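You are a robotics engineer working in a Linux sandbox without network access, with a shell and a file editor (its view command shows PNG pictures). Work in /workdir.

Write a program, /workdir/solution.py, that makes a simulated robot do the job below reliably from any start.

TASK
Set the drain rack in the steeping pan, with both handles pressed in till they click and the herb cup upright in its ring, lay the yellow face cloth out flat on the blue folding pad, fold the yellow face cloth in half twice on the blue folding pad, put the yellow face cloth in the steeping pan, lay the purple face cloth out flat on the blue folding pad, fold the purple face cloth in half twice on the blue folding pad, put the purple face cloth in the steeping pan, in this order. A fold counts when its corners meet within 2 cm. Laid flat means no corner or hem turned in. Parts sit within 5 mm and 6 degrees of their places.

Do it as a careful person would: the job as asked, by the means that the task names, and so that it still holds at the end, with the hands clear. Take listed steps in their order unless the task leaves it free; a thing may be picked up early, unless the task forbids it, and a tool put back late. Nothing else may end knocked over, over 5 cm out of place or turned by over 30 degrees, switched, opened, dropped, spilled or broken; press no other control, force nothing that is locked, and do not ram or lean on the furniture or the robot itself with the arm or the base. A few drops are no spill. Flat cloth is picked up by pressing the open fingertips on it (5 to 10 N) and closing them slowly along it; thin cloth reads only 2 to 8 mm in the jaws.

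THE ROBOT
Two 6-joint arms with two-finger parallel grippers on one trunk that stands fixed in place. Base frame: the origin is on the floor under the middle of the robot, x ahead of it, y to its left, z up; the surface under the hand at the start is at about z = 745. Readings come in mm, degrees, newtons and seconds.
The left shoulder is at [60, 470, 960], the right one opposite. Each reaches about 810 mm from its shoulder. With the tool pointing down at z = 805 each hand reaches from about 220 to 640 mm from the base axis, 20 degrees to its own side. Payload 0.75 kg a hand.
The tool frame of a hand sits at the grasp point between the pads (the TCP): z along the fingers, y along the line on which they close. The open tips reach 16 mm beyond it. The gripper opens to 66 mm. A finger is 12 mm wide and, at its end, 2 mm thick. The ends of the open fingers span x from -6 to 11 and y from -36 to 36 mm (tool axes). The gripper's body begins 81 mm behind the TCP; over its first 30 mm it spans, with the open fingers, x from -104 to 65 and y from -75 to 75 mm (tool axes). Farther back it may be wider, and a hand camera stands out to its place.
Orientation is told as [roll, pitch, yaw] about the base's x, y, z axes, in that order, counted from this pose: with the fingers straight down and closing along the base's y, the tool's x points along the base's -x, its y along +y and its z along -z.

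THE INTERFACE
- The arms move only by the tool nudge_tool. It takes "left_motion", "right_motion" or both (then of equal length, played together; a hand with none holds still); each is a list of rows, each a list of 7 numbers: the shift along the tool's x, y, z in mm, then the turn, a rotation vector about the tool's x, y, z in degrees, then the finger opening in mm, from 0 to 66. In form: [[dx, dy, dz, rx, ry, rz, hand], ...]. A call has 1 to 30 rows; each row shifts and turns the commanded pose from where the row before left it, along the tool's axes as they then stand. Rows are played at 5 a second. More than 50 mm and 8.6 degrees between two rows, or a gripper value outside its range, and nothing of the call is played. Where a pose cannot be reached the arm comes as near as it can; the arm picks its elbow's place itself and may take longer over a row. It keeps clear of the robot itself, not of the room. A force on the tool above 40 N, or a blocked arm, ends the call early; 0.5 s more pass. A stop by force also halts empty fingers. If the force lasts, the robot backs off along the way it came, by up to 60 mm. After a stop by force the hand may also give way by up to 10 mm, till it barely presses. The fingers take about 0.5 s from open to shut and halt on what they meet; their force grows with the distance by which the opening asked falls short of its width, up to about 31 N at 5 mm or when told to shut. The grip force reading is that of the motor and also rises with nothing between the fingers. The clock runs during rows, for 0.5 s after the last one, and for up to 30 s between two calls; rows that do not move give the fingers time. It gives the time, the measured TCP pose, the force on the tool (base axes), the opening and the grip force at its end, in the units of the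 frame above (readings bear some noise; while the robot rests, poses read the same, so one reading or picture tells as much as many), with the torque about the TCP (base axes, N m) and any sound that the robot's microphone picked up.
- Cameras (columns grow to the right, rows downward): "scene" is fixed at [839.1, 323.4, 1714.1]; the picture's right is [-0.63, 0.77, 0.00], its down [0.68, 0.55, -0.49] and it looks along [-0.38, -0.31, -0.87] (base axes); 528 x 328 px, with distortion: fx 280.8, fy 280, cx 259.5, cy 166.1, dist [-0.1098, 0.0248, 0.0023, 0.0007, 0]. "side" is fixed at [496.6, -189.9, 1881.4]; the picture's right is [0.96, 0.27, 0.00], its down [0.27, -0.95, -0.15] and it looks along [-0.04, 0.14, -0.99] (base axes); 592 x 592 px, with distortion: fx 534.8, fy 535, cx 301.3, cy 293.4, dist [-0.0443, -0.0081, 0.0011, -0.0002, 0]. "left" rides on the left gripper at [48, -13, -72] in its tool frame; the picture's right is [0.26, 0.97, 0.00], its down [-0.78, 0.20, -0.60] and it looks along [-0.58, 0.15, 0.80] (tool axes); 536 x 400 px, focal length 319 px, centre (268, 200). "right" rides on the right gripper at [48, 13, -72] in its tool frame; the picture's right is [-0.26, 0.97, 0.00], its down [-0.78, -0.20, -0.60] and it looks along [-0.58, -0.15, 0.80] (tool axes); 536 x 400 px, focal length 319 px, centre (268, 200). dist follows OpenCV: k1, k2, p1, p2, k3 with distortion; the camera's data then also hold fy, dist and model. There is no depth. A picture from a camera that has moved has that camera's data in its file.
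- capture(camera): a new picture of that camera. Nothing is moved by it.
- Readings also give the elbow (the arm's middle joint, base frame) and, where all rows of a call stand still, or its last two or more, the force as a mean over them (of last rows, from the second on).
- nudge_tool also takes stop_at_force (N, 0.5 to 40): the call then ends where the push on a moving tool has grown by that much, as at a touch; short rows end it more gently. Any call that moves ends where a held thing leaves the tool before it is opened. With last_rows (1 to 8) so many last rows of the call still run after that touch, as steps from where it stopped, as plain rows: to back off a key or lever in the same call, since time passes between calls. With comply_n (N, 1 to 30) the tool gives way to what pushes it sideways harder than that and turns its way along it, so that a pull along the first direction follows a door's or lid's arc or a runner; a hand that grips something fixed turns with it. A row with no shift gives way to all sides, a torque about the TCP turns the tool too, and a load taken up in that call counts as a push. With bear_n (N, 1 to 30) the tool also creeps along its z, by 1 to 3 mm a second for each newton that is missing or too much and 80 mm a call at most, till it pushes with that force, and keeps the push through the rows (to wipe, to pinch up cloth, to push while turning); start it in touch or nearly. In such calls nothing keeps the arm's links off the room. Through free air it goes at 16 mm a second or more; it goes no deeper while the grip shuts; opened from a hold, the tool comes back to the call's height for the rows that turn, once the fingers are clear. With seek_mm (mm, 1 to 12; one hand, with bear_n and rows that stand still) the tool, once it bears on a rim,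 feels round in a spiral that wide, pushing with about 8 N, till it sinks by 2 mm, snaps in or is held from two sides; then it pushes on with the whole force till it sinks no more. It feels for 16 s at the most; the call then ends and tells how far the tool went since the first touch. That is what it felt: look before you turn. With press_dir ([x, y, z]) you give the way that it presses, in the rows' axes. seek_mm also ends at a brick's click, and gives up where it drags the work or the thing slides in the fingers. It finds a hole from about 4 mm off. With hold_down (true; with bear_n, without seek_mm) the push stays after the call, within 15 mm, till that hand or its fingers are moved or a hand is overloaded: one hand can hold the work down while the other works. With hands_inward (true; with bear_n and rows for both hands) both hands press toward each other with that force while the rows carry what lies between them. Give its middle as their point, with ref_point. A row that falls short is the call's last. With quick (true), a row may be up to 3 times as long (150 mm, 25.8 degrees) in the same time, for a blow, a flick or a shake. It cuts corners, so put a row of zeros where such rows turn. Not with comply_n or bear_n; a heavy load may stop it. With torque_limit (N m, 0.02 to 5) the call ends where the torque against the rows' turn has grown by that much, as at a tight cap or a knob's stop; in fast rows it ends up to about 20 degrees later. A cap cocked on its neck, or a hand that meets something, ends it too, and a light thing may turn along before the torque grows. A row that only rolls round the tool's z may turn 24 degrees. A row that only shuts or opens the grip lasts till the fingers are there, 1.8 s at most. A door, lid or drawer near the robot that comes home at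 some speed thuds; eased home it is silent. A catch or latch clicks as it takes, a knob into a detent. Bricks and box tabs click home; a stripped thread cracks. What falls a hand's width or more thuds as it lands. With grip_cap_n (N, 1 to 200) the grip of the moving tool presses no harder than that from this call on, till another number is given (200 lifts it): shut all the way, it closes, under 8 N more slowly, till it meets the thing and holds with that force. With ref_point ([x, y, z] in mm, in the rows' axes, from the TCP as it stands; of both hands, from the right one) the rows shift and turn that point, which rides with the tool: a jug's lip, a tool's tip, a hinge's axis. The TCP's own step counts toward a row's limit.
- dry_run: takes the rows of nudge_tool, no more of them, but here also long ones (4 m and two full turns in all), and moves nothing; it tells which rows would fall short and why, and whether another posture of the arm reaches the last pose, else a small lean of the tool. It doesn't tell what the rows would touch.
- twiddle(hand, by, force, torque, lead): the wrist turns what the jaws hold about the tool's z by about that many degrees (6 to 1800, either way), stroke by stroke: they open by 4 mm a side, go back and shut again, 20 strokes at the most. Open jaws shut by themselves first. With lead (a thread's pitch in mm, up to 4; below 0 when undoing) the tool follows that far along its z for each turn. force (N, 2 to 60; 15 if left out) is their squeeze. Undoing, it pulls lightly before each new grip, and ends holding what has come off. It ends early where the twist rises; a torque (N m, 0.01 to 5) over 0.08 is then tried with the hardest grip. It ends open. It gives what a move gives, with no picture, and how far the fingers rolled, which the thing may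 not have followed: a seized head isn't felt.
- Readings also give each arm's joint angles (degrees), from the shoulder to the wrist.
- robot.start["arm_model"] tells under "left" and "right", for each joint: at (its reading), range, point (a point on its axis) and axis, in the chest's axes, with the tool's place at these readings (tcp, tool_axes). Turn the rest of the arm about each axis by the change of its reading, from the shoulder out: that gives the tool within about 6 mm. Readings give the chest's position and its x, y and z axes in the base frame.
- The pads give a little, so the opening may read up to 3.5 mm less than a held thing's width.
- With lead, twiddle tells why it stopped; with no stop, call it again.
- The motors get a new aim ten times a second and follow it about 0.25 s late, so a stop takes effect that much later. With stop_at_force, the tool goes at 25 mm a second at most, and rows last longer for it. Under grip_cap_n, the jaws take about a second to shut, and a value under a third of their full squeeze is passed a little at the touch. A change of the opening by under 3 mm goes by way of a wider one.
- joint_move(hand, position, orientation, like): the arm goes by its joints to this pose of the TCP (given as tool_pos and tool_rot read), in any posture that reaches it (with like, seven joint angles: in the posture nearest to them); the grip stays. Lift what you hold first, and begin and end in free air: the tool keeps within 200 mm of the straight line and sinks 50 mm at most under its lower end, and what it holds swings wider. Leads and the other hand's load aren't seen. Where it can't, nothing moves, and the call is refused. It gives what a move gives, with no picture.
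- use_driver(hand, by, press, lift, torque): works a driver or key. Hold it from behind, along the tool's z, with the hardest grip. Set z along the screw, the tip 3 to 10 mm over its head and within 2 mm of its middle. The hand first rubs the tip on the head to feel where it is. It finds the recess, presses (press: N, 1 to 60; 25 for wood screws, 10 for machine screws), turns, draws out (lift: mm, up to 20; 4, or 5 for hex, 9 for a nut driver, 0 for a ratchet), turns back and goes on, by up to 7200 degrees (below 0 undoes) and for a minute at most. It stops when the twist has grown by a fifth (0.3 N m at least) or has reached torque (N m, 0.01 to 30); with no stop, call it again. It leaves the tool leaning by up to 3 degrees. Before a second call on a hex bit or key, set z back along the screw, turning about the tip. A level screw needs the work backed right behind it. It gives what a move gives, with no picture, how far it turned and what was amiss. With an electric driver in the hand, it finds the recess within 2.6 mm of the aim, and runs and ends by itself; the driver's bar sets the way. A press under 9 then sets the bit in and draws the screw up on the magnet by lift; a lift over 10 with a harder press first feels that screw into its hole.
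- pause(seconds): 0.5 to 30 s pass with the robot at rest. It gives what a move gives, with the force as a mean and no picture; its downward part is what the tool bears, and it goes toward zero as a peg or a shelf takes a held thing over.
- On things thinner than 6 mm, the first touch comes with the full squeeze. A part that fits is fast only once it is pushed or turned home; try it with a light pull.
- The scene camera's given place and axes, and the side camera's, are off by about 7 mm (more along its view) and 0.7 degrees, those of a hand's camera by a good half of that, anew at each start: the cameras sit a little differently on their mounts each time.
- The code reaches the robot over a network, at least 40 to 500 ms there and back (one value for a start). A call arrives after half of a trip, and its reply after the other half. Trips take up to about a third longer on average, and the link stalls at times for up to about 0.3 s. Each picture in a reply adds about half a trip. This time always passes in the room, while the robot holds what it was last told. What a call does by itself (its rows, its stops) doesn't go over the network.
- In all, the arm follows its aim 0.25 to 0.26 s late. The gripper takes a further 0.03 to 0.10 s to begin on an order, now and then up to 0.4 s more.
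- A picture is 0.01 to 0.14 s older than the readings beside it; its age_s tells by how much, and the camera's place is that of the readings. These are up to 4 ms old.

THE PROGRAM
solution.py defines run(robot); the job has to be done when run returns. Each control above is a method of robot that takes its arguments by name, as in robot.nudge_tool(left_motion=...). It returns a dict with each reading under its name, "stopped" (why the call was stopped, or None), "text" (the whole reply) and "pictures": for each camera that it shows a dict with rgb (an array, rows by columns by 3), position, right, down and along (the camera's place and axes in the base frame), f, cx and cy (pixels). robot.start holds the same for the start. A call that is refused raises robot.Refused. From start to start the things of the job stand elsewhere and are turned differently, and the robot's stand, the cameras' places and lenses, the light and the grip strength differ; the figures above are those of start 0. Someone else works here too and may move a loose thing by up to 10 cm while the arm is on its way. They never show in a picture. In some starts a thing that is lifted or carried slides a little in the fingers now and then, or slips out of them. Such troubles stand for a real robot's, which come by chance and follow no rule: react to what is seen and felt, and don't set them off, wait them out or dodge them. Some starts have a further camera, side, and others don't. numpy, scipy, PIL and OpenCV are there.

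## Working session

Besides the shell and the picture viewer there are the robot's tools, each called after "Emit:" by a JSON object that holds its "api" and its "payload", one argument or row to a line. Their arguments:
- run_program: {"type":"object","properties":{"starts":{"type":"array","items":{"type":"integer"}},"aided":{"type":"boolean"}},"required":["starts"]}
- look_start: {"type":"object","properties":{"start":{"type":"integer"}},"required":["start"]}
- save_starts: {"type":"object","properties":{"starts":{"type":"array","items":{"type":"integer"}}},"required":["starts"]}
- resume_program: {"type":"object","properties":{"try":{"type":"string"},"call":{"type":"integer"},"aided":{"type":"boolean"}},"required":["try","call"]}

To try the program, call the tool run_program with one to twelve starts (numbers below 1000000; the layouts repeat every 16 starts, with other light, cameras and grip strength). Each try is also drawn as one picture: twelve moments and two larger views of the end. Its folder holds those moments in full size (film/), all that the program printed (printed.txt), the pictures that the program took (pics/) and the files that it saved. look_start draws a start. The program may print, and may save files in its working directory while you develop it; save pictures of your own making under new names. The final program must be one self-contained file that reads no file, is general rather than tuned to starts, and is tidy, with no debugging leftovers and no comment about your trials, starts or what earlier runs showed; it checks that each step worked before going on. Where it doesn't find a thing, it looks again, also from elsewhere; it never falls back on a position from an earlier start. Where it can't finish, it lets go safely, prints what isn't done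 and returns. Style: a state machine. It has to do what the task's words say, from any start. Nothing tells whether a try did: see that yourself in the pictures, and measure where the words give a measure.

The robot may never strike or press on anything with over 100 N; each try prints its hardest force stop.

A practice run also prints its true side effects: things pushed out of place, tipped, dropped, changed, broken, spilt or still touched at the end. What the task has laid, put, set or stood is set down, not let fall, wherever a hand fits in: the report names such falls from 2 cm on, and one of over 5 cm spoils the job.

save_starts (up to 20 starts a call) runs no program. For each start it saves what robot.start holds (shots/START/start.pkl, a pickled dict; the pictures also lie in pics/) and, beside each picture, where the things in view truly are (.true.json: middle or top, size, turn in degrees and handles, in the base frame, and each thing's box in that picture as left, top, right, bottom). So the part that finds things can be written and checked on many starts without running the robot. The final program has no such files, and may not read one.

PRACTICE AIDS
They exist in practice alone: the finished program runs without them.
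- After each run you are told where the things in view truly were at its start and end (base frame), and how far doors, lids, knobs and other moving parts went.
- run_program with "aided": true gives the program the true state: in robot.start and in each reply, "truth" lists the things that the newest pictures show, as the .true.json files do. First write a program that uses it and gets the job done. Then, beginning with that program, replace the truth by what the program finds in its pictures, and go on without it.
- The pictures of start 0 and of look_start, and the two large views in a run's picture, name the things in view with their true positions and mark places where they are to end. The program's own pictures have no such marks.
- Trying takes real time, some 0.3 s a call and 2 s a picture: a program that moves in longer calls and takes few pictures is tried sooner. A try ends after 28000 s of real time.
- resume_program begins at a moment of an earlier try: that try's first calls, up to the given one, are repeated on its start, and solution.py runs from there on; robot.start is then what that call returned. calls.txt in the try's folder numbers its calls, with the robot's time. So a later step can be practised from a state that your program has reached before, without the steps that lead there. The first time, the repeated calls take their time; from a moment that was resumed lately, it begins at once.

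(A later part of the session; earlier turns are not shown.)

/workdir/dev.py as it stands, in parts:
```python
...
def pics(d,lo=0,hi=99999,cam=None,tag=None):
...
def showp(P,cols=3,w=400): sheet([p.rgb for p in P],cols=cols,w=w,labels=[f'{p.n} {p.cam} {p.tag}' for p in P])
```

```bash
cd /workdir; cat src/10_base.py src/25_body.py
```

```text
import math

import cv2
import numpy as np
from scipy import ndimage
from scipy.optimize import least_squares
from scipy.spatial.transform import Rotation

UP = np.array([0.0, 0.0, 1.0])
FINGERS_DOWN = np.diag([-1.0, 1.0, -1.0])


# ---------------------------------------------------------------- geometry

def vec(*values):
    return np.array(values, float)


def norm(v):
    return float(np.linalg.norm(v))


def unit(v):
    v = np.asarray(v, float)
    return v / max(norm(v), 1e-9)


def level(point, z):
    return vec(point[0], point[1], z)


def heading(degrees):
    return vec(math.cos(math.radians(degrees)), math.sin(math.radians(degrees)), 0.0)


def bearing(v):
    return math.degrees(math.atan2(v[1], v[0]))


def wrap(degrees, period=360.0):
    return (degrees + period / 2) % period - period / 2


def turn(rotvec_degrees):
    return cv2.Rodrigues(np.radians(np.asarray(rotvec_degrees, float)))[0]


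def rotvec(matrix):
    return Rotation.from_matrix(matrix).as_rotvec(degrees=True)


class Pose:
    """A rigid placement: position p in mm, and axes in the columns of R."""

    def __init__(self, p, R):
        self.p = np.array(p, float)
        self.R = np.array(R, float)

    def __matmul__(self, other):
        return Pose(self.p + self.R @ other.p, self.R @ other.R)

    def inverse(self):
        return Pose(-self.R.T @ self.p, self.R.T)

    def apply(self, points):
        return np.asarray(points, float) @ self.R.T + self.p

    def shifted(self, shift):
        return Pose(self.p + shift, self.R)

    def toward(self, other, share):
        return Pose(self.p + share * (other.p - self.p), turn(share * rotvec(other.R @ self.R.T)) @ self.R)


WORLD = Pose(np.zeros(3), np.eye(3))


def tilted(azimuth, lean):
    """Tool axes with the fingers leant from straight down toward an azimuth, closing level across it."""
    return turn(UP * azimuth) @ turn([0, -lean, 0]) @ FINGERS_DOWN


def angle_about(axis, a, b):
    return math.degrees(math.atan2(np.cross(a, b) @ axis, a @ b))


class Picture:
    """An image with its lens and the pose of its camera (x right, y down, z along)."""

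    def __init__(self, data):
        self.rgb = np.ascontiguousarray(data["rgb"], np.uint8)
        axes = np.column_stack([data["right"], data["down"], data["along"]])
        self.pose = Pose(data["position"], Rotation.from_matrix(axes).as_matrix())
        self.K = np.array([[data["f"], 0, data["cx"] - 0.5], [0, data.get("fy", data["f"]), data["cy"] - 0.5], [0, 0, 1]])
        self.dist = np.array(data.get("dist", np.zeros(5)), float)

    def project(self, points, pose=None):
        pose = pose or self.pose
        q = (np.asarray(points, float) - pose.p) @ pose.R
        xy = q[..., :2] / np.maximum(q[..., 2:], 1.0)
        if self.dist.any():
            k1, k2, p1, p2, k3 = self.dist
            x, y = xy[..., 0], xy[..., 1]
            r2 = np.minimum(x * x + y * y, 2.0)
            gain = 1 + r2 * (k1 + r2 * (k2 + r2 * k3))
            xy = np.stack([x * gain + 2 * p1 * x * y + p2 * (r2 + 2 * x * x),
                           y * gain + p1 * (r2 + 2 * y * y) + 2 * p2 * x * y], -1)
        return xy * np.diag(self.K)[:2] + self.K[:2, 2]

    def rays(self, pixels):
        pixels = np.asarray(pixels, float)
        xy = cv2.undistortPoints(pixels.reshape(-1, 1, 2), self.K, self.dist).reshape(pixels.shape)
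        return np.concatenate([xy, np.ones(pixels.shape[:-1] + (1,))], -1) @ self.pose.R.T

    def at_height(self, pixels, z):
        rays = self.rays(pixels)
        return self.pose.p + rays * ((z - self.pose.p[2]) / np.minimum(rays[..., 2], -1e-3))[..., None]


# ---------------------------------------------------------------- moving

OPEN = 66.0
FINGER_TIP = vec(7.7, 33.4, 17.0)
TIP_MIDDLE = vec(3.5, 0.0, 16.5)
FRICTION = vec(0.18, 1.15, 0.62, 0.2, 0.33, 0.28)
LONGEST = 582.0


class Hand:
    """One arm: what it reads, what it was told, and where it truly is."""

    def __init__(self, side, start):
        self.side = side
        self.sign = 1 if side == "left" else -1
        self.shoulder = vec(*start["arm_model"][side]["point"][1]) + start["chest position"]
        self.errors = np.zeros(len(ERROR_SPREAD))
        self.friction = FRICTION.copy()
        self.droop = vec(0, -0.25, -0.1, 0, 0.05, 0)
        self.way = np.zeros(6)
        self.take(start)
        self.command = self.reading
        self.mount = self.reading.inverse() @ Picture(start["pictures"][side]).pose
        self.asked = min(self.opening, OPEN)
        self.goal = self.pose

    def take(self, reply):
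        angles = Rotation.from_euler("xyz", reply[self.side + "_tool_rot"], degrees=True)
        self.reading = Pose(reply[self.side + "_tool_pos"], angles.as_matrix() @ FINGERS_DOWN)
        self.opening = float(reply[self.side + "_opening"])
        self.force = vec(*reply.get(self.side + "_mean force", reply[self.side + "_ft_force"]))

    @property
    def pose(self):
        return true_tool(self.shoulder, self.reading, self.errors)

    def reading_for(self, pose):
        reading = pose
        for _ in range(4):
            found = true_tool(self.shoulder, reading, self.errors)
            reading = Pose(reading.p + pose.p - found.p, pose.R @ found.R.T @ reading.R)
        return reading

    def stretch(self, pose):
        """How far the wrist would be from the shoulder."""
        return norm(pose.p - HAND_LENGTH * pose.R[:, 2] - self.shoulder)

    def margin(self, pose):
        """How far a pose lies inside what the arm does with ease, in mm or degrees; below zero it lies outside."""
        points, axes = arm_frames(self.shoulder, pose)
        bend = angle_about(axes[4], axes[3], axes[5])
        return min(LONGEST - self.stretch(pose), norm((points[3] - self.shoulder)[:2]) - 150, bend - 20, 118 - bend,
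                   120 - abs(angle_about(axes[3], axes[1], axes[4])), 160 - abs(angle_about(axes[5], axes[4], pose.R[:, 1])))

    def balls(self):
        """Rows of centre and radius that together enclose the arm."""
        pose = self.pose
        shoulder, _, elbow, wrist = arm_frames(self.shoulder, pose)[0][:4]
        links = np.vstack([np.linspace(shoulder, elbow, 8), np.linspace(elbow, wrist, 8), np.linspace(wrist, pose.p, 7)[:4]])
        half = self.opening / 2
        gripper = np.array([(2, side * (half + flare), z, radius) for side in (-1, 1)
                            for flare, z, radius in ((1, 11, 9), (7, 0, 12), (12, -15, 17), (17, -35, 24), (10, -65, 36))]
                           + [(48, 0, -72, 36), (-70, 0, -96, 42), (0, 45, -96, 42), (0, -45, -96, 42)])
        return np.vstack([np.column_stack([links, np.full(len(links), 52.0)]),
                          np.column_stack([pose.apply(gripper[:, :3]), gripper[:, 3]])])

    def within_reach(self, pose):
        """The pose, drawn level toward the shoulder as far as the arm is too short for it."""
        wrist = pose.p - HAND_LENGTH * pose.R[:, 2] - self.shoulder
        excess = norm(wrist[:2]) - math.sqrt(max((LONGEST + 3) ** 2 - wrist[2] ** 2, 0))
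        return pose.shifted(-max(excess, 0) * unit(wrist * (1, 1, 0)))

    def between(self, a, b, count):
        """Poses from one to another; the tool swings about the upright the way that its wrist can go."""
        facings = [bearing(np.cross(pose.R[:, 1], UP)) for pose in (a, b)]
        outward = [bearing(pose.p - self.shoulder) for pose in (a, b)]
        swing = wrap(facings[1] - outward[1]) - wrap(facings[0] - outward[0]) + wrap(outward[1] - outward[0])
        unswung = Pose(b.p, turn(-UP * swing) @ b.R)
        poses = [(a.toward(unswung, share), share) for share in np.linspace(0, 1, count + 1)[1:]]
        return [Pose(pose.p, turn(UP * swing * share) @ pose.R) for pose, share in poses]

    def row_to(self, command, opening):
        step = self.command.inverse() @ command
        shift, spin = step.p, rotvec(step.R)
        shift, spin = shift * min(1, 49.5 / max(norm(shift), 1)), spin * min(1, 8.5 / max(norm(spin), 1))
        self.command = self.command @ Pose(shift, turn(spin))
        self.asked = float(np.clip(opening, 0, OPEN))
        return [*map(float, shift), *map(float, spin), self.asked]

    def commands(self, poses, ease):
        """Commands that lead each joint by its friction, and at last let it rest where it is wanted."""
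        result, before = [], self.reading
        for pose in poses:
            wanted = self.reading_for(pose)
            steps = joint_steps(self.shoulder, before, wanted)
            if np.abs(steps).max() > 0.02 or not result:
                self.way = np.clip(steps / 0.08, -1, 1)
            result.append(swung(self.shoulder, wanted, self.droop + self.friction * self.way))
            before = wanted
        self.goal = poses[-1]
        return result + ([result[-1], swung(self.shoulder, before, self.droop)] if ease else [])

    def learn(self):
        """After a free move, correct each joint's lead by what it fell short."""
        short = np.clip(joint_steps(self.shoulder, self.reading, self.reading_for(self.goal)), -1, 1)
        self.droop = np.clip(self.droop + 0.4 * short, -2.5, 2.5)
        self.friction = np.clip(self.friction + 0.3 * short * self.way, 0.3 * FRICTION, 2 * FRICTION)

    def aim(self, point, lean, toward=0.0, twist=0.0):
        """Tool axes at a point: leant away from the shoulder, that lean swung by toward, the tool turned by twist."""
        outward = bearing(point - self.shoulder)
        return turn(heading(outward + toward + 90) * -lean) @ turn(UP * (outward + twist)) @ FINGERS_DOWN

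    def viewpoint(self, point, distance, lean=0.0, toward=0.0, twist=0.0):
        """A pose from which the camera sees a point between the fingertips, leant more if the arm is too short."""
        sight = unit(TIP_MIDDLE - self.mount.p)
        while True:
            R = self.aim(point, lean, toward, twist)
            pose = Pose(point - R @ (self.mount.p + sight * distance), R)
            if self.stretch(pose) < LONGEST - 10 or lean > 60:
                return pose
            lean, toward = lean + 2, toward * 0.95


class Body:
    """Both arms and the cameras."""

    def __init__(self, robot):
        self.robot = robot
        self.left, self.right = Hand("left", robot.start), Hand("right", robot.start)
        self.hands = (self.left, self.right)
        self.fixed = [name for name in ("scene", "side") if name in robot.start["pictures"]]
        self.heard = ""

    def other(self, hand):
        return self.right if hand is self.left else self.left

    def play(self, rows, **options):
        """Play rows for each hand named; tells why they were stopped, if they were."""
        for first in range(0, len(next(iter(rows.values()))), 30):
            motions = {hand.side + "_motion": part[first:first + 30] for hand, part in rows.items()}
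            reply = self.robot.nudge_tool(**motions, **options)
            self.heard += reply["text"]
            for hand in self.hands:
                hand.take(reply)
                if hand.side + " hand out of reach" in reply["text"]:
                    hand.command = swung(hand.shoulder, hand.reading, hand.droop + 0.5 * hand.friction * hand.way)
                    hand.goal = hand.pose
            if reply["stopped"]:
                for hand in rows:
                    hand.command, hand.goal = hand.reading, hand.pose
                return reply["stopped"]
        return None

    def travel(self, ways, speed=170.0, spin=30.0, opening=None, ease=True, free=True, **options):
        """Lead each hand through its poses; the hands keep in step."""
        starts = {hand: hand.pose for hand in ways}
        tracks = {hand: [] for hand in ways}
        for leg in range(max(map(len, ways.values()))):
            ends = {hand: way[min(leg, len(way) - 1)] for hand, way in ways.items()}
            seconds = 0.2
            for hand in ways:
                first = hand.between(starts[hand], ends[hand], 4)[0]
                seconds = max(seconds, 4 * norm(first.p - starts[hand].p) / speed,
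                              4 * norm(rotvec(first.R @ starts[hand].R.T)) / spin)
            for hand in ways:
                tracks[hand] += map(hand.within_reach, hand.between(starts[hand], ends[hand], math.ceil(5 * seconds)))
            starts = ends
        rows = {hand: [hand.row_to(command, hand.asked if opening is None else opening)
                       for command in hand.commands(track, ease)] for hand, track in tracks.items()}
        stopped = self.play(rows, **options)
        if ease and free and not stopped:
            for hand in ways:
                hand.learn()
        return stopped

    def go(self, hand, *poses, **options):
        return self.travel({hand: poses}, **options)

    def settle(self, goals, within=1.0, tries=3):
        """Repeat the last bit of a free move until the hands are where they should be."""
        for _ in range(tries):
            off = {hand: [pose] for hand, pose in goals.items() if norm((hand.pose.p - pose.p) * (1, 1, 0.3)) > within}
            if not off:
                break
            self.travel(off)

    def reset(self, hand, pose):
        """Go to a pose in free air by the joints, which also tells the command exactly."""
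        command = hand.reading_for(pose)
        angles = Rotation.from_matrix(command.R @ FINGERS_DOWN).as_euler("xyz", degrees=True)
        reply = self.robot.joint_move(hand=hand.side, position=command.p.tolist(), orientation=angles.tolist())
        for each in self.hands:
            each.take(reply)
        hand.command, hand.goal = (hand.reading, hand.pose) if reply["stopped"] else (command, pose)

    def grip(self, hands, opening, seconds=0.2, **options):
        count = max(1, round(5 * seconds))
        return self.play({hand: [hand.row_to(hand.command, width) for width in np.linspace(hand.asked, opening, count + 1)[1:]]
                          for hand in hands}, **options)

    def look(self, source):
        """A new picture from a hand or a fixed camera, placed in the true frame."""
        if isinstance(source, str):
            picture = Picture(self.robot.capture(camera=source)["pictures"][source])
            picture.tool = None
        else:
            picture = Picture(self.robot.capture(camera=source.side)["pictures"][source.side])
            source.reading = picture.reading = picture.pose @ source.mount.inverse()
            picture.tool, picture.opening = source.pose, source.opening
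            picture.pose = picture.tool @ true_mount(source.mount, source.errors)
        picture.balls = np.vstack([hand.balls() for hand in self.hands if hand is not source])
        return picture
```

```bash
cd /workdir; cat src/70_cloth_vision.py src/75_cloth.py exp/c2.py
```

```text
# ---------------------------------------------------------------- seeing a cloth

TOP_VIEW = Chart(vec(540, 0), vec(330, 720), 2.0)
CLOTH_Z = PAD_Z + 3


def robot_mask(picture):
    """The pixels that the robot's arms and fingers may cover."""
    mask = np.zeros(picture.rgb.shape[:2], np.uint8) if picture.tool is None else finger_mask(picture).astype(np.uint8)
    for *centre, radius in picture.balls:
        ray = centre - picture.pose.p
        if ray @ picture.pose.R[:, 2] > radius:
            across = Rotation.align_vectors([unit(ray)], [UP])[0].apply(circle(np.zeros(3), radius, 12))
            cv2.fillConvexPoly(mask, np.clip(picture.project(centre + across), -3000, 3000).astype(np.int32), 1)
    return mask > 0


def colour_field(picture, colour):
    """Above zero where a pixel has the colour, and NaN where the robot hides what is there."""
    field = likeness(cv2.GaussianBlur(picture.rgb, (0, 0), 0.7), colour)
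    return np.where(robot_mask(picture) & (field < 0.3), np.nan, field)


class Patch:
    """The part of the worktop that has a colour in all pictures that show it."""

    def __init__(self, pictures, colour, z=CLOTH_Z):
        points = TOP_VIEW.points(z)
        views = [sample(colour_field(picture, colour), picture.project(points)) for picture in pictures]
        field = np.fmin.reduce(views)
        self.z, self.hidden = z, np.isnan(field)
        mask = opened(np.nan_to_num(field, nan=-1) > 0, 1)
        self.mask = ndimage.binary_fill_holes(mask & largest(cv2.dilate(mask.astype(np.uint8), disc(8))))
        self.cells = points[self.mask]
        self.area = len(self.cells) * TOP_VIEW.step ** 2
        self.rim = points[self.mask & ~ndimage.binary_erosion(self.mask)]

    def tip(self, direction):
        """The outline's farthest point in a direction, and the way that it points."""
        point = self.rim[np.argmax(self.rim @ direction)]
        near = self.cells[np.linalg.norm(self.cells - point, axis=1) < 36]
        return point, unit(point - near.mean(0))


def hanging_length(picture, colour, top):
    """How far a cloth hangs down from the point where it is held."""
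    rows, columns = np.nonzero(opened(np.nan_to_num(colour_field(picture, colour), nan=-1) > 0.2, 2))
    if len(rows) < 50:
        return 0.0
    rays = picture.rays(np.column_stack([columns, rows]))
    points = picture.pose.p + rays * ((rays[:, :2] @ (top - picture.pose.p)[:2]) / (rays[:, :2] ** 2).sum(1))[:, None]
    near = np.linalg.norm((points - top)[:, :2], axis=1) < 130
    return float(top[2] - points[near, 2].min(initial=top[2]))


def find_pad(pictures):
    """The pose of the blue pad, or None unless its outline shows whole."""
    patch = Patch(pictures, "blue", PAD_Z)
    if patch.area < 30000:
        return None
    centre, size, angle = cv2.minAreaRect(patch.rim[:, :2].astype(np.float32))
    if np.abs(vec(*size) - PAD_HALF.sum()).max() > 25:
        return None
    return Pose(vec(*centre, PAD_Z), turn(UP * wrap(angle, 90)))


# ---------------------------------------------------------------- handling a cloth

def at_tips(point, R):
    return Pose(point - R @ TIP_MIDDLE, R)


class Laundry:
    """Lays a cloth out, folds it and puts it in the pan."""

    def __init__(self, body, pad, colour, posts):
        self.body, self.pad, self.colour, self.posts = body, pad, colour, posts

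    def tips(self, hand):
        return hand.pose.apply(TIP_MIDDLE)

    def pose_at(self, hand, point, azimuth, lean=0.0, either_way=False):
        """The fingertips at a point, with the tool turned and leant as near to the wish as the arm allows."""
        steepest = 38 + 0.4 * max(point[2] - PAD_Z - 10, 0)
        wishes = [(abs(swing) + 0.6 * abs(tilt - lean), azimuth + swing + flip, tilt) for swing in range(-90, 91, 6)
                  for tilt in np.arange(-24, min(steepest, 76) + 1, 4.0) for flip in (0, 180)[:1 + either_way]]
        best = (1e9, None)
        for cost, way, tilt in sorted(wishes):
            if cost > best[0]:
                break
            pose = at_tips(point, tilted(way, tilt))
            cost += 30 * max(hand.stretch(pose) - LONGEST + 12, 0)
            if cost < best[0]:
                twist = abs(wrap(way - bearing(point - hand.shoulder)))
                best = min(best, (cost + 30 * max(5 - hand.margin(pose), 0) + max(twist - 90, 0), pose), key=lambda b: b[0])
        return best[1]

    def overview(self, centre=None):
        """Pictures of the pad from both hands."""
        body, centre = self.body, self.pad.p if centre is None else centre
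        ways = {}
        for hand in body.hands:
            target = centre + 50 * unit((centre - hand.shoulder) * (1, 1, 0))
            ways[hand] = [hand.viewpoint(target, 480, 12)]
        body.travel(ways, speed=220, spin=36, opening=OPEN)
        return [body.look(hand) for hand in body.hands]

    def close_look(self, hand, point, distance=220.0):
        self.body.go(hand, hand.viewpoint(point, distance, -12), speed=220, spin=36, opening=OPEN)
        return self.body.look(hand)

    def pinch(self, grasps, span=40.0, press=3.0):
        """Press the open fingertips on the cloth at these poses and shut them slowly."""
        body = self.body
        body.travel({hand: [pose.shifted(UP * 45), pose.shifted(UP * 14)] for hand, pose in grasps.items()}, opening=span)
        body.travel({hand: [pose.shifted(-UP * press)] for hand, pose in grasps.items()}, speed=40, free=False, ease=False)
        body.play({hand: [hand.row_to(hand.command.shifted(-0.1 * UP), width) for width in [*np.linspace(span, 0, 8)[1:], 0, 0]]
                   for hand in grasps})

    def holds(self, hand):
        return hand.asked < 1 and hand.opening > 0.7

    def pick_up(self):
        body = self.body
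        patch = Patch([body.look(name) for name in body.fixed], self.colour, 765)
        middle = patch.cells.mean(0)
        hand = min(body.hands, key=lambda hand: norm(middle - hand.shoulder))
        pictures = [self.close_look(hand, middle, 330)]
        patch = Patch(pictures, self.colour)
        point, outward = patch.tip(unit((hand.shoulder - middle) * (1, 1, 0) * (0.3, 1, 1)))
        pictures.append(self.close_look(hand, point, 200))
        point, outward = Patch(pictures, self.colour).tip(outward)
        self.pinch({hand: self.pose_at(hand, level(point - 22 * outward, TABLE_Z + 3), bearing(outward), either_way=True)})
        return hand

    def trail_tip(self, hand):
        """Let the cloth hang from one hand, trail its lowest corner on the pad, and pinch that with the other."""
        body, other = self.body, self.body.other(hand)
        way = vec(0, hand.sign, 0)
        spot = vec(self.pad.p[0] - 90, np.clip(self.pad.p[1] + 15 - hand.sign * 25, -60, 60), PAD_Z)
        start, top, facing = spot - 120 * way, spot + UP * 440, -hand.sign * 55
        up = self.pose_at(hand, level(self.tips(hand), 1000), facing, 30)
        body.travel({hand: [hand.pose.shifted(UP * 60), up, self.pose_at(hand, top, facing, 50)],
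                     other: [other.viewpoint(top - UP * 250, 480, 38)]}, speed=220, spin=36)
        length = self.length = hanging_length(body.look(other), self.colour, self.tips(hand))
        low = max(length - 150, 30)
        path = [start + UP * (length + 25), spot + UP * (low + 10) + way * (length - low - 40), spot + UP * low + way * (length - low + 25)]
        body.go(hand, *[self.pose_at(hand, point, facing, 45) for point in path], speed=150)
        body.go(other, other.viewpoint(spot + 20 * way, 260, 0), speed=220, spin=36)
        point, outward = Patch([body.look(other)], self.colour).tip(-way)
        self.pinch({other: self.pose_at(other, level(point - 18 * outward, PAD_Z), bearing(outward), either_way=True)})

    def lay(self, width, length, middle_y, near_x):
        """Lift the cloth by both hands and draw it onto the pad from its far side."""
        body = self.body

        def pair(x, height, lean):
            return {hand: self.pose_at(hand, vec(x, middle_y + hand.sign * width / 2, PAD_Z + height), -hand.sign * 30, lean)
                    for hand in body.hands}

        far_x = near_x + length + 50
        stages = [pair(430, length + 50, 40), pair(far_x, length + 15, 45), pair(near_x + 25, 25, 30), pair(near_x, 8, 30)]
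        body.travel({hand: [hand.pose.shifted(UP * 50), stages[0][hand], stages[1][hand]] for hand in body.hands})
        body.travel({hand: [stage[hand] for stage in stages[2:]] for hand in body.hands}, speed=130)

    def let_go(self, *hands):
        self.body.grip(hands, 30)
        self.body.travel({hand: [hand.pose.shifted(vec(-15, 0, 15)), hand.pose.shifted(vec(-15, 0, 90))] for hand in hands})
traced(Laundry,'pick_up','trail_tip','lay','pinch','let_go','overview')
def both(b,tag=''):
    for h in b.hands: show(b,h,tag)
    say('gap',gap(b))
def flatten(b,k):
    L,R=b.left,b.right
    W=Laundry(b,None,('yellow','purple')[k],[])
    W.pad=Pose(rough_pad(b.look('scene')),np.eye(3))
    pad=find_pad(W.overview()); say('pad',W.pad.p,pad and pad.p,pad and bearing(pad.R[:,0])); W.pad=pad or W.pad; px,py=W.pad.p[:2]
    b.travel({h:[parked(h)] for h in b.hands},speed=220)
    h=W.pick_up(); show(b,h); b.look(h)
    W.trail_tip(h); say('length',W.length); both(b); b.look(R); c=tsay(b,k,'side')
    d=np.linalg.norm(c-W.tips(L),axis=1); say('corner dist L',d,'R',np.linalg.norm(c-W.tips(R),axis=1))
    W.lay(W.length-45,260,py+30,px-150); both(b); c=tsay(b,k,'side')
    W.let_go(L)
    p=W.close_look(L,vec(px+60,py+30,PAD_Z),330); c=tsay(b,k,'side')
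    point,out=Patch([p],W.colour).tip(vec(1,0,0)); say('apex',point,out*100,'dist',norm(point-W.tips(R)))
    W.pinch({L:W.pose_at(L,level(point-18*out,PAD_Z),bearing(out),either_way=True)}); both(b); b.look(L)
    pair=lambda w:{h:[W.pose_at(h,vec(430,py+h.sign*w/2,PAD_Z+340),-h.sign*30,40)] for h in b.hands}
    b.travel({h:[h.pose.shifted(UP*50)]+w for h,w in pair(200).items()}); tsay(b,k,'scene')
    w=200
    while w<300:
        w+=10; b.travel(pair(w),speed=50,free=False,ease=False); apart=norm(W.tips(L)-W.tips(R))
        say('w',w,apart,L.force,R.force,L.opening,R.opening)
        if apart<w-7: break
    tsay(b,k,'scene'); b.look(L); b.look(R)
    W.lay(apart-4,290,py,px-135); both(b); tsay(b,k,'side')
    W.let_go(L,R); W.overview(); tsay(b,k,'side')
    return W
def run(robot):
    b,A=quiet_assembly(robot)
    flatten(b,int(start_no()%4==3))
```

```bash
cd /workdir; cat exp/hook.py; cat dv.py dev.py lg ex.sh
```

```text
import pickle, time, json, os, sys
_LOG=open('dev.log','w',buffering=1)
def say(*a):
    print(*[np.round(x,1).tolist() if isinstance(x,(np.ndarray,float,np.floating)) else x for x in a],file=_LOG)
class Spy:
    def __init__(self,robot):
        self._r=robot; self.start=robot.start; self.Refused=robot.Refused; self.n=0; self.last=robot.start; self.t0=time.time()
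    def __getattr__(self,name):
        def f(**kw):
            r=getattr(self._r,name)(**kw); self.n+=1
            if 'clock' in r: self.last=r
            self.truth=r.get('truth',getattr(self,'truth',None))
            extra=[l for l in r['text'].split('\n') if l!=r.get('stopped') and not l.startswith(('left_','right_','chest','clock','right joints','left joints','taken','stops so far'))]
            if extra or r.get('stopped'): say('   #',self.n,name,r.get('clock'),r.get('stopped'),extra)
            return r
        return f
_look=Body.look; _np=[0]
def _look2(self,source,tag=''):
    p=_look(self,source); _np[0]+=1; p.n=self.robot.n
    os.makedirs('P',exist_ok=True)
    d=dict(rgb=cv2.imencode('.png',p.rgb)[1],p=p.pose.p,R=p.pose.R,K=p.K,dist=p.dist,cam=source if isinstance(source,str) else source.side,tag=tag or getattr(self,'tag',''),truth=self.robot.truth,balls=p.balls,
           hands={h.side:dict(p=h.pose.p,R=h.pose.R,rp=h.reading.p,rR=h.reading.R,opening=h.opening,errors=h.errors,mp=h.mount.p,mR=h.mount.R) for h in self.hands},clock=self.robot.last['clock'],real=time.time()-self.robot.t0)
    pickle.dump(d,open('P/%04d.pkl'%self.robot.n,'wb'))
    return p
Body.look=_look2
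def things(b,name): return [t for t in (b.robot.truth or b.robot.start['truth']) if t['name']==name]
def show(b,h,tag=''):
    say(f'[{b.robot.n}] t={b.robot.last["clock"]} real={time.time()-b.robot.t0:.0f}',tag,h.side,'pos',h.pose.p,'err',h.pose.p-h.goal.p,'F',h.force,'open',h.opening,'ff',b.robot.last[h.side+'_finger_force'])
def full_calib(b):
    for h in b.hands: b.reset(h,parked(h))
    rack=Pose(rough_pad(b.look('scene')),np.eye(3)); S=[]
    for h in (b.right,b.left):
        s,rack=gather_sights(b,h,rack); S+=s; b.go(h,parked(h),speed=200,spin=36)
    t=time.time(); ok=calibrate(b.hands,S); rack=S[-1][1].pose@S[-1][2]; say('calib',ok,len(S),time.time()-t,rack.p,rotvec(rack.R))
    rel=np.array([[ring_relief(p,p.pose@r),ring_relief(p,p.pose@r@HALF_TURN)] for _,p,r in S]); say((rel*100).round().T)
    for h in b.hands: say(h.errors)
    b.sights=S
    return rack if np.nanmedian(rel[:,0])>np.nanmedian(rel[:,1]) else rack@HALF_TURN
def cloth(b,k):
    return sorted(things(b,'face cloth'),key=lambda t:t['centre'][0])[k]
def tip_pose(point,R): return Pose(point-R@TIP_MIDDLE,R)
def brief(b,names=('drain rack','lifting handle','herb cup','steeping pan')):
    say('   T',' | '.join(f"{t['name'][:6]} {[int(x) for x in t['centre']]} y{t['yaw']:.0f} t{t['tilt']}" for t in (b.robot.truth or []) if t['name'] in names))
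def traced(cls,*names):
    for n in names:
        def mk(f,n):
            def g(self,*a,**k):
                b=getattr(self,'body',self); old=getattr(b,'tag',''); b.tag=n; say(f'> {n} [{b.robot.n}] t={b.robot.last["clock"]} real={time.time()-b.robot.t0:.0f}')
                try: return f(self,*a,**k)
                except Setback as e: say('SETBACK',n,e); raise
                finally: b.tag=old
            return g
        setattr(cls,n,mk(getattr(cls,n),n))
def logged(name,fmt=lambda r:r):
    f=globals()[name]
    def g(*a,**k):
        r=f(*a,**k); x=fmt(r); say('   ',name,*(x if isinstance(x,tuple) else (x,))); return r
    globals()[name]=g
def assemble(b,rack):
    A=Assembly(b,rack)
    for _,p,r in b.sights: A.see_rack(p)
    fresh=False; bad=0
    for k in range(10):
        try:
            if not fresh: A.survey(); fresh=True; say(*A.knobs,A.cup,A.pan.p)
            if not any(A.seated): A.fit_handle()
            elif not A.rack_in_pan(): A.set_rack(); say('rack',A.rack.p,rotvec(A.rack.R),'pan',A.pan.p,rotvec(A.pan.R))
            elif not all(A.seated): A.fit_handle()
            else: A.fit_cup(); break
        except Setback as e:
            fresh=False; A.let_go(); bad+=1
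            if bad>2: break
    return A
def start_no(): return int(os.getcwd().split('start')[-1])
def tcloth(b,k,cam=None):
    """truth of yellow (0) / purple (1), tracked by exclusion"""
    if cam: b.look(cam,'truth')
    T=things(b,'face cloth')
    if not hasattr(b,'home'):
        b.home=[np.array(t['centre']) for t in sorted([t for t in b.robot.start['truth'] if t['name']=='face cloth'],key=lambda t:t['centre'][0])]
    T=[t for t in T if norm(np.array(t['centre'])-b.home[1-k])>4]
    return T[0] if T else None
def tsay(b,k,cam=None,tag=''):
    t=tcloth(b,k,cam)
    if t is None: say('  C none'); return None
    c=np.array(t['own_corners'])
    say('  C',tag,c.astype(int).tolist(),'sides',np.linalg.norm(c-np.roll(c,-1,0),axis=1).astype(int).tolist(),'open',str(t['lies_open']),'top',t['top_z'])
    return c

def resumed(robot,run):
    """Body for a resumed try: calibration from the earlier run's last picture"""
    import glob
    n=start_no(); s=pickle.load(open(f'/workdir/shots/{n}/start.pkl','rb'))
    now=robot.start; spy=Spy(robot); spy.start=dict(s,truth=pickle.load(open(sorted(glob.glob(f'/workdir/runs/{run}_start{n}/P/*.pkl'))[0],'rb'))['truth'])
    b=Body(spy); spy.last=now
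    e=pickle.load(open(sorted(glob.glob(f'/workdir/runs/{run}_start{n}/P/*.pkl'))[-1],'rb'))
    r=robot.pause(seconds=0.5); spy.last=r
    for h in b.hands:
        h.errors=e['hands'][h.side]['errors']; h.take(r); h.command=h.reading; h.asked=OPEN if h.opening>20 else 0; h.goal=h.pose
    return b

def gap(b):
    A,B=b.left.balls(),b.right.balls()
    return float((np.linalg.norm(A[:,None,:3]-B[None,:,:3],axis=2)-A[:,None,3]-B[None,:,3]).min())
def quiet_assembly(robot):
    traced(Assembly,'survey','fit_handle','set_rack','fit_cup')
    f=Part.in_hand
    def g(self,P,held):
        r=f(self,P,held)
        if r is not held: d=held.inverse()@r; say('   slid',d.p,rotvec(d.R))
        return r
    Part.in_hand=g
    b=Body(Spy(robot)); rack=full_calib(b); A=assemble(b,rack); A.view(A.pan.p); brief(b)
    for h in b.hands: b.reset(h,parked(h))
    say('ASSEMBLED',b.robot.n)
    return b,A
from dev import *
for f in sorted(glob.glob('/workdir/src/[2-9]*.py')): exec(open(f).read())
import pickle,cv2,numpy as np,glob,json,sys
exec(open('/workdir/src/10_base.py').read())
def sheet(ims,path='/workdir/tmp/a.png',cols=3,w=536,labels=None):
    out=[]
    h=max(int(round(i.shape[0]*w/i.shape[1])) for i in ims)
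    h=min(h,w)
    for k,im in enumerate(ims):
        if im.ndim==2: im=cv2.cvtColor(im.astype(np.uint8),cv2.COLOR_GRAY2RGB)
        s=min(w/im.shape[1],h/im.shape[0])
        im=cv2.resize(im,None,fx=s,fy=s,interpolation=cv2.INTER_AREA if s<1 else cv2.INTER_CUBIC)
        c=np.zeros((h,w,3),np.uint8); c[:min(h,im.shape[0]),:min(w,im.shape[1])]=im[:h,:w,::-1]
        cv2.putText(c,str(labels[k] if labels is not None else k),(4,16),0,0.5,(0,0,255),2 if w>400 else 1); out.append(c)
    while len(out)%cols: out.append(np.zeros_like(out[0]))
    cv2.imwrite(path,np.vstack([np.hstack(out[i:i+cols]) for i in range(0,len(out),cols)]))
def load(p): return pickle.load(open(glob.glob(f'/workdir/runs/{p}/log.pkl')[-1],'rb'))
def tool(r,h): return Pose(r[h+'_tool_pos'],Rotation.from_euler('xyz',r[h+'_tool_rot'],degrees=True).as_matrix()@FINGERS_DOWN)
np.set_printoptions(precision=2,suppress=True,linewidth=180)
import os
def rundir(s,k=-1): return sorted(glob.glob(f'/workdir/runs/*_start{s}'))[k] if isinstance(s,int) else glob.glob(f'/workdir/runs/{s}')[-1]
def pics(d,lo=0,hi=99999,cam=None,tag=None):
    out=[]
    for f in sorted(glob.glob(rundir(d)+'/P/*.pkl')):
        n=int(f[-8:-4])
        if not lo<=n<=hi: continue
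        e=pickle.load(open(f,'rb'))
        if cam and e['cam'] not in cam or tag and tag not in e['tag']: continue
        p=Picture.__new__(Picture); p.rgb=cv2.imdecode(e['rgb'],1); p.pose=Pose(e['p'],e['R']); p.K=e['K']; p.dist=e['dist']; p.n=n; p.e=e; p.cam=e['cam']; p.tag=e['tag']
        p.tool=None; p.balls=e.get('balls',np.zeros((0,4)))
        if p.cam in e['hands']: h=e['hands'][p.cam]; p.tool=Pose(h['p'],h['R']); p.opening=h['opening']
        out.append(p)
    return out
def showp(P,cols=3,w=400): sheet([p.rgb for p in P],cols=cols,w=w,labels=[f'{p.n} {p.cam} {p.tag}' for p in P])
#!/bin/bash
# lg RUN START FROM TO : compact log lines
grep -v "stops so far: [0-9]*, the hardest at [0-9]* N'\]$" runs/$1_start$2/dev.log | sed -n "$3,$4p" | sed -E 's/([0-9]\.[0-9])[0-9]+/\1/g; s/real=[0-9]+//; s/ right pos/ p/; s/, /,/g' | cut -c1-${5:-170}
#!/bin/bash
cat src/[1-8]*.py exp/hook.py "$@" > solution.py; python3 -m py_compile solution.py; date
```

```bash
cd /workdir; for s in 1 3 4 5 6; do echo == $s; n=$(grep -n ASSEMBLED runs/012_start$s/dev.log | cut -d: -f1); sed -n "$n,\$p" runs/012_start$s/dev.log | grep -v '^>' | sed -E 's/([0-9]\.[0-9])[0-9]+/\1/g; s/real=[0-9]+//; s/, /,/g' | cut -c1-170 | head -48; done
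```

```text
== 1
ASSEMBLED 137
pad [448.0,-28.0,749.0] [449.8,-48.1,749.0] -0.4
[151] t=244.1   left pos [341.4,335.8,766.7] err [0.1,-1.5,5.2] F [-8.2,0.1,26.2] open 9.8 ff 24.2
length 305.3
[160] t=265.1   left pos [356.3,121.4,916.2] err [-0.2,-0.2,-4.0] F [0.4,-1.9,-3.9] open 5.9 ff 15.0
[160] t=265.1   right pos [299.4,-106.1,768.4] err [-3.8,4.4,5.9] F [-11.0,-8.4,16.8] open 0.0 ff 20.5
gap 114.4
  C  [[402,64,754],[275,-135,766],[376,24,752],[370,130,887]] sides [236,188,171,151] open 0.3 top 923.0
corner dist L [161.2,297.6,175.7,21.4] R [201.1,38.3,153.4,283.3]
   # 163 nudge_tool 267.2 stopped in row 4 (right hand): the held thing left the tool; the commanded pose is now the measured one []
[164] t=270.9   left pos [310.2,109.7,782.6] err [11.5,-2.9,8.8] F [8.0,1.3,4.2] open 5.9 ff 15.5
[164] t=270.9   right pos [301.4,-143.9,777.7] err [1.7,4.4,3.9] F [-4.0,-6.9,3.0] open 0.0 ff 20.5
gap 119.0
  C  [[407,171,752],[292,-65,765],[419,166,748],[315,127,770]] sides [262,264,113,103] open 0.3 top 793.0
  C  [[407,171,749],[290,-64,767],[420,166,748],[295,142,777]] sides [263,264,130,119] open 0.3 top 796.0
== 3
ASSEMBLED 130
pad [450.0,-96.0,749.0] [452.0,-94.0,749.0] 0.0
[144] t=277.7   left pos [590.4,406.5,765.6] err [6.1,0.6,4.1] F [-11.7,1.1,7.4] open 0.0 ff 22.2
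length 269.8
[153] t=306.3   left pos [360.9,119.2,879.7] err [1.5,0.4,-5.3] F [2.1,-2.3,-4.1] open 0.0 ff 22.0
[153] t=306.3   right pos [492.6,87.3,769.4] err [3.4,3.0,8.0] F [9.2,9.2,10.0] open 0.0 ff 25.6
gap 27.9
  C  [[617,292,748],[555,207,749],[576,389,773],[574,436,751]] sides [105,184,51,150] open 0.2 top 809.0
corner dist L [329.8,241.2,358.0,399.7] R [232.1,127.6,306.5,351.1]
[157] t=317.8   left pos [299.6,50.2,773.8] err [0.7,0.0,0.3] F [-3.1,9.2,0.3] open 0.0 ff 21.9
[157] t=317.8   right pos [302.6,-174.2,774.0] err [-0.4,1.6,0.2] F [-2.0,-1.6,2.4] open 0.0 ff 25.7
gap 90.8
  C  [[617,292,748],[555,207,749],[576,389,773],[574,436,751]] sides [105,184,51,150] open 0.2 top 809.0
  C  [[617,292,748],[555,207,749],[576,389,773],[574,436,751]] sides [105,184,51,150] open 0.2 top 809.0
== 4
ASSEMBLED 122
pad [446.0,66.0,749.0] [442.0,57.0,749.0] 0.0
   # 135 nudge_tool 207.5 stopped in row 3 (left hand): the force on the tool passed its limit at 40 N (the readings are from after the stop); the commanded pose is now t
[136] t=211.2   left pos [342.3,430.8,773.9] err [2.2,1.1,0.4] F [-4.7,3.4,5.6] open 7.5 ff 21.5
   # 145 nudge_tool 231.6 stopped in row 4 (right hand): the held thing left the tool; the commanded pose is now the measured one []
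length 142.6
[145] t=231.6   left pos [353.3,193.8,792.2] err [3.9,0.6,-1.1] F [-0.5,2.2,3.1] open 6.4 ff 18.1
[145] t=231.6   right pos [392.1,1.8,770.5] err [0.0,0.0,0.0] F [-3.4,-6.1,1.6] open 17.5 ff 0.1
gap 74.4
  C  [[367,133,752],[401,18,752],[408,13,752],[346,210,759]] sides [119,8,206,80] open 0.2 top 821.0
corner dist L [59.3,175.1,181.8,32.7] R [136.4,20.8,20.9,216.1]
[149] t=241.8   left pos [298.9,145.1,774.1] err [6.9,9.3,0.2] F [-1.4,22.1,7.9] open 6.2 ff 17.3
[149] t=241.8   right pos [291.1,37.4,779.6] err [3.2,1.5,6.4] F [-2.3,-10.0,1.8] open 4.6 ff 32.2
gap -15.9
  C  [[350,170,752],[450,35,752],[365,7,757],[287,137,752]] sides [168,89,151,71] open 0.2 top 801.0
  C  [[350,170,752],[447,33,752],[362,6,756],[286,138,752]] sides [167,89,152,71] open 0.2 top 808.0
apex [442.0,36.0,752.0] [88.4,-46.7,0.0] dist 147.2
[158] t=254.8   left pos [436.8,39.4,770.1] err [7.6,-3.3,7.6] F [-3.6,5.2,11.4] open 3.4 ff 33.0
[158] t=254.8   right pos [291.0,40.2,780.4] err [3.0,4.3,7.1] F [-0.1,-3.1,1.4] open 4.6 ff 32.1
gap 29.2
  C  [[384,78,849],[437,120,1092],[435,39,1044],[353,53,896]] sides [252,94,169,61] open 0.1 top 1113.0
   # 162 nudge_tool 260.0 stopped in row 4 (right hand): the force on the tool passed its limit at 40 N (the readings are from after the stop); the commanded pose is now 
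w 210 136.3 [-3.6,0.0,-2.1] [-3.2,0.6,-2.8] 3.9 4.6
  C  [[377,75,846],[428,116,1092],[423,42,1044],[347,51,894]] sides [254,88,168,61] open 0.1 top 1114.0
[167] t=269.1   left pos [318.4,123.3,785.5] err [12.5,-0.4,11.7] F [0.9,-4.3,-1.7] open 3.5 ff 33.1
[167] t=269.1   right pos [315.0,-10.3,781.0] err [12.0,1.2,7.8] F [3.2,6.6,-1.8] open 4.3 ff 31.9
gap 12.2
  C  [[541,61,759],[338,111,765],[375,41,763],[472,49,752]] sides [209,79,97,70] open 0.4 top 798.0
  C  [[541,61,759],[285,149,766],[359,71,762],[472,49,752]] sides [270,107,115,70] open 0.4 top 798.0
== 5
ASSEMBLED 123
pad [482.0,30.0,749.0] [501.0,8.0,749.0] 0.0
[137] t=222.7   left pos [354.3,445.1,769.2] err [9.8,2.5,7.7] F [-8.4,4.1,27.3] open 8.0 ff 20.0
length 186.4
[146] t=245.2   left pos [407.9,182.6,796.6] err [0.4,1.4,-3.1] F [-0.8,-0.9,-1.2] open 4.1 ff 32.7
[146] t=245.2   right pos [468.2,-4.3,772.3] err [7.2,1.1,9.5] F [-1.6,-2.8,11.2] open 3.7 ff 33.7
gap 95.9
  C  [[363,122,752],[354,21,755],[424,-23,752],[390,176,753]] sides [101,82,201,60] open 0.2 top 817.0
corner dist L [77.6,166.2,200.3,36.2] R [163.1,116.8,49.1,194.9]
[150] t=255.3   left pos [350.0,107.4,775.9] err [0.0,-1.9,2.1] F [-4.0,6.1,1.9] open 3.5 ff 33.2
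[150] t=255.3   right pos [349.8,-34.7,776.3] err [1.8,-0.3,2.9] F [-2.7,-8.1,3.0] open 3.5 ff 32.9
gap 14.7
  C  [[573,92,752],[419,-43,751],[477,-53,754],[365,105,751]] sides [204,58,193,208] open 0.3 top 816.0
  C  [[573,92,752],[419,-44,751],[476,-54,754],[365,106,752]] sides [205,57,194,208] open 0.3 top 815.0
apex [580.0,86.0,752.0] [90.5,42.6,0.0] dist 256.1
[159] t=268.9   left pos [561.9,70.8,771.7] err [4.8,-6.0,10.3] F [-3.5,1.8,9.2] open 3.5 ff 33.3
[159] t=268.9   right pos [350.3,-33.8,776.2] err [2.3,0.6,2.7] F [-1.0,-2.9,2.3] open 3.5 ff 33.0
gap 12.5
  C  [[448,104,1084],[426,-77,981],[453,11,1003],[377,30,888]] sides [209,94,139,221] open 0.1 top 1094.0
w 210 206.2 [11.0,-14.3,5.1] [10.3,13.7,3.6] 3.4 3.5
w 220 216.8 [11.0,-13.5,5.4] [9.8,14.6,6.5] 3.4 3.5
w 230 225.3 [10.8,-14.1,5.6] [11.2,15.2,6.8] 3.4 3.5
w 240 236.1 [10.5,-12.7,5.6] [10.6,14.5,6.3] 3.5 3.5
w 250 245.1 [11.0,-13.6,5.2] [9.9,14.2,6.4] 3.5 3.5
w 260 253.9 [11.5,-14.7,4.9] [10.4,15.4,6.2] 3.6 3.5
w 270 261.0 [11.5,-14.4,6.0] [10.0,16.6,6.1] 3.6 3.5
  C  [[446,137,1089],[416,-68,1000],[432,-1,1034],[379,28,923]] sides [225,76,126,209] open 0.1 top 1110.0
[174] t=288.1   left pos [369.2,133.6,778.6] err [4.2,-3.6,4.7] F [3.4,-4.1,1.2] open 3.6 ff 33.0
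[174] t=288.1   right pos [367.2,-118.1,776.7] err [2.2,3.0,2.9] F [-4.3,-4.7,0.3] open 3.7 ff 32.9
gap 117.8
  C  [[389,131,758],[450,-74,753],[428,-14,775],[519,27,754]] sides [213,67,101,166] open 0.3 top 785.0
  C  [[355,166,785],[450,-74,753],[392,21,775],[519,27,754]] sides [260,113,128,217] open 0.3 top 792.0
== 6
ASSEMBLED 139
pad [488.0,15.3,749.0] [491.0,8.0,749.0] 0.0
[153] t=284.6   left pos [403.2,443.5,767.6] err [6.3,-3.3,6.1] F [-6.0,-0.6,21.0] open 7.6 ff 20.1
length 322.6
[162] t=308.8   left pos [396.1,177.1,935.0] err [-1.0,-1.5,-2.0] F [3.9,-2.6,-2.5] open 6.5 ff 17.0
[162] t=308.8   right pos [382.4,-41.1,767.3] err [1.2,1.6,4.8] F [4.7,7.1,14.2] open 3.2 ff 33.2
gap 106.7
  C  [[435,166,761],[386,-69,755],[486,51,757],[417,165,910]] sides [240,156,202,150] open 0.3 top 947.0
corner dist L [162.5,291.8,219.9,20.6] R [217.2,25.0,141.0,265.2]
[166] t=320.5   left pos [340.8,175.5,773.9] err [-0.2,-1.3,0.1] F [-7.7,6.7,1.1] open 6.5 ff 16.3
[166] t=320.5   right pos [341.6,-102.4,775.2] err [1.6,-1.0,1.4] F [-4.2,-8.4,2.9] open 2.0 ff 32.7
gap 139.7
  C  [[470,101,752],[327,-110,760],[470,-22,752],[357,183,752]] sides [255,168,234,139] open 0.3 top 781.0
  C  [[470,101,752],[328,-109,760],[471,-23,752],[358,214,755]] sides [253,167,262,159] open 0.3 top 783.0
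apex [488.0,90.0,752.0] [97.5,22.1,0.0] dist 239.8
[175] t=341.1   left pos [475.2,83.6,769.3] err [1.4,-3.2,6.8] F [-4.3,3.5,16.2] open 6.8 ff 16.1
[175] t=341.1   right pos [342.6,-100.8,775.4] err [2.6,0.6,1.6] F [-0.6,-3.5,2.9] open 2.0 ff 33.1
gap 78.7
  C  [[437,106,1079],[416,-100,1072],[377,-77,821],[494,134,872]] sides [207,255,246,216] open 0.1 top 1099.0
w 210 209.7 [9.5,-12.7,3.7] [9.6,14.7,6.2] 6.3 2.0
w 220 216.8 [11.1,-16.0,6.3] [11.6,17.2,6.3] 6.3 2.0
w 230 224.4 [10.8,-16.7,6.3] [11.4,16.9,7.0] 6.4 2.1
w 240 230.8 [10.5,-17.3,5.9] [10.1,19.3,6.2] 6.4 2.1
  C  [[434,121,1083],[414,-115,1077],[400,-80,826],[478,164,874]] sides [236,253,260,217] open 0.1 top 1103.0
[187] t=361.4   left pos [361.5,115.6,778.9] err [6.6,-6.4,5.0] F [7.9,-6.3,1.2] open 6.3 ff 14.5
[187] t=361.4   right pos [357.1,-106.3,776.1] err [2.2,-0.3,2.3] F [-5.1,-8.0,0.7] open 1.8 ff 32.5
gap 88.3
  C  [[368,114,757],[343,-112,755],[594,-86,752],[550,188,755]] sides [227,252,277,196] open 0.8 top 775.0
  C  [[286,142,749],[323,-115,760],[593,-87,752],[551,188,756]] sides [259,271,278,269] open 0.9 top 760.0
```

```bash
cd /workdir; cat > tmp/v.py <<'E'
from dv import *
import sys
run,lo,hi=sys.argv[1],int(sys.argv[2]),int(sys.argv[3])
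cam=sys.argv[4].split(',') if len(sys.argv)>4 and sys.argv[4]!='-' else None
P=pics(run,lo,hi,cam)
cols=int(sys.argv[5]) if len(sys.argv)>5 else 4
w=int(sys.argv[6]) if len(sys.argv)>6 else 380
showp(P[:24],cols,w); print(len(P))
E
./py tmp/v.py 012_start6 138 300 - 5 330
```

```text
24
```

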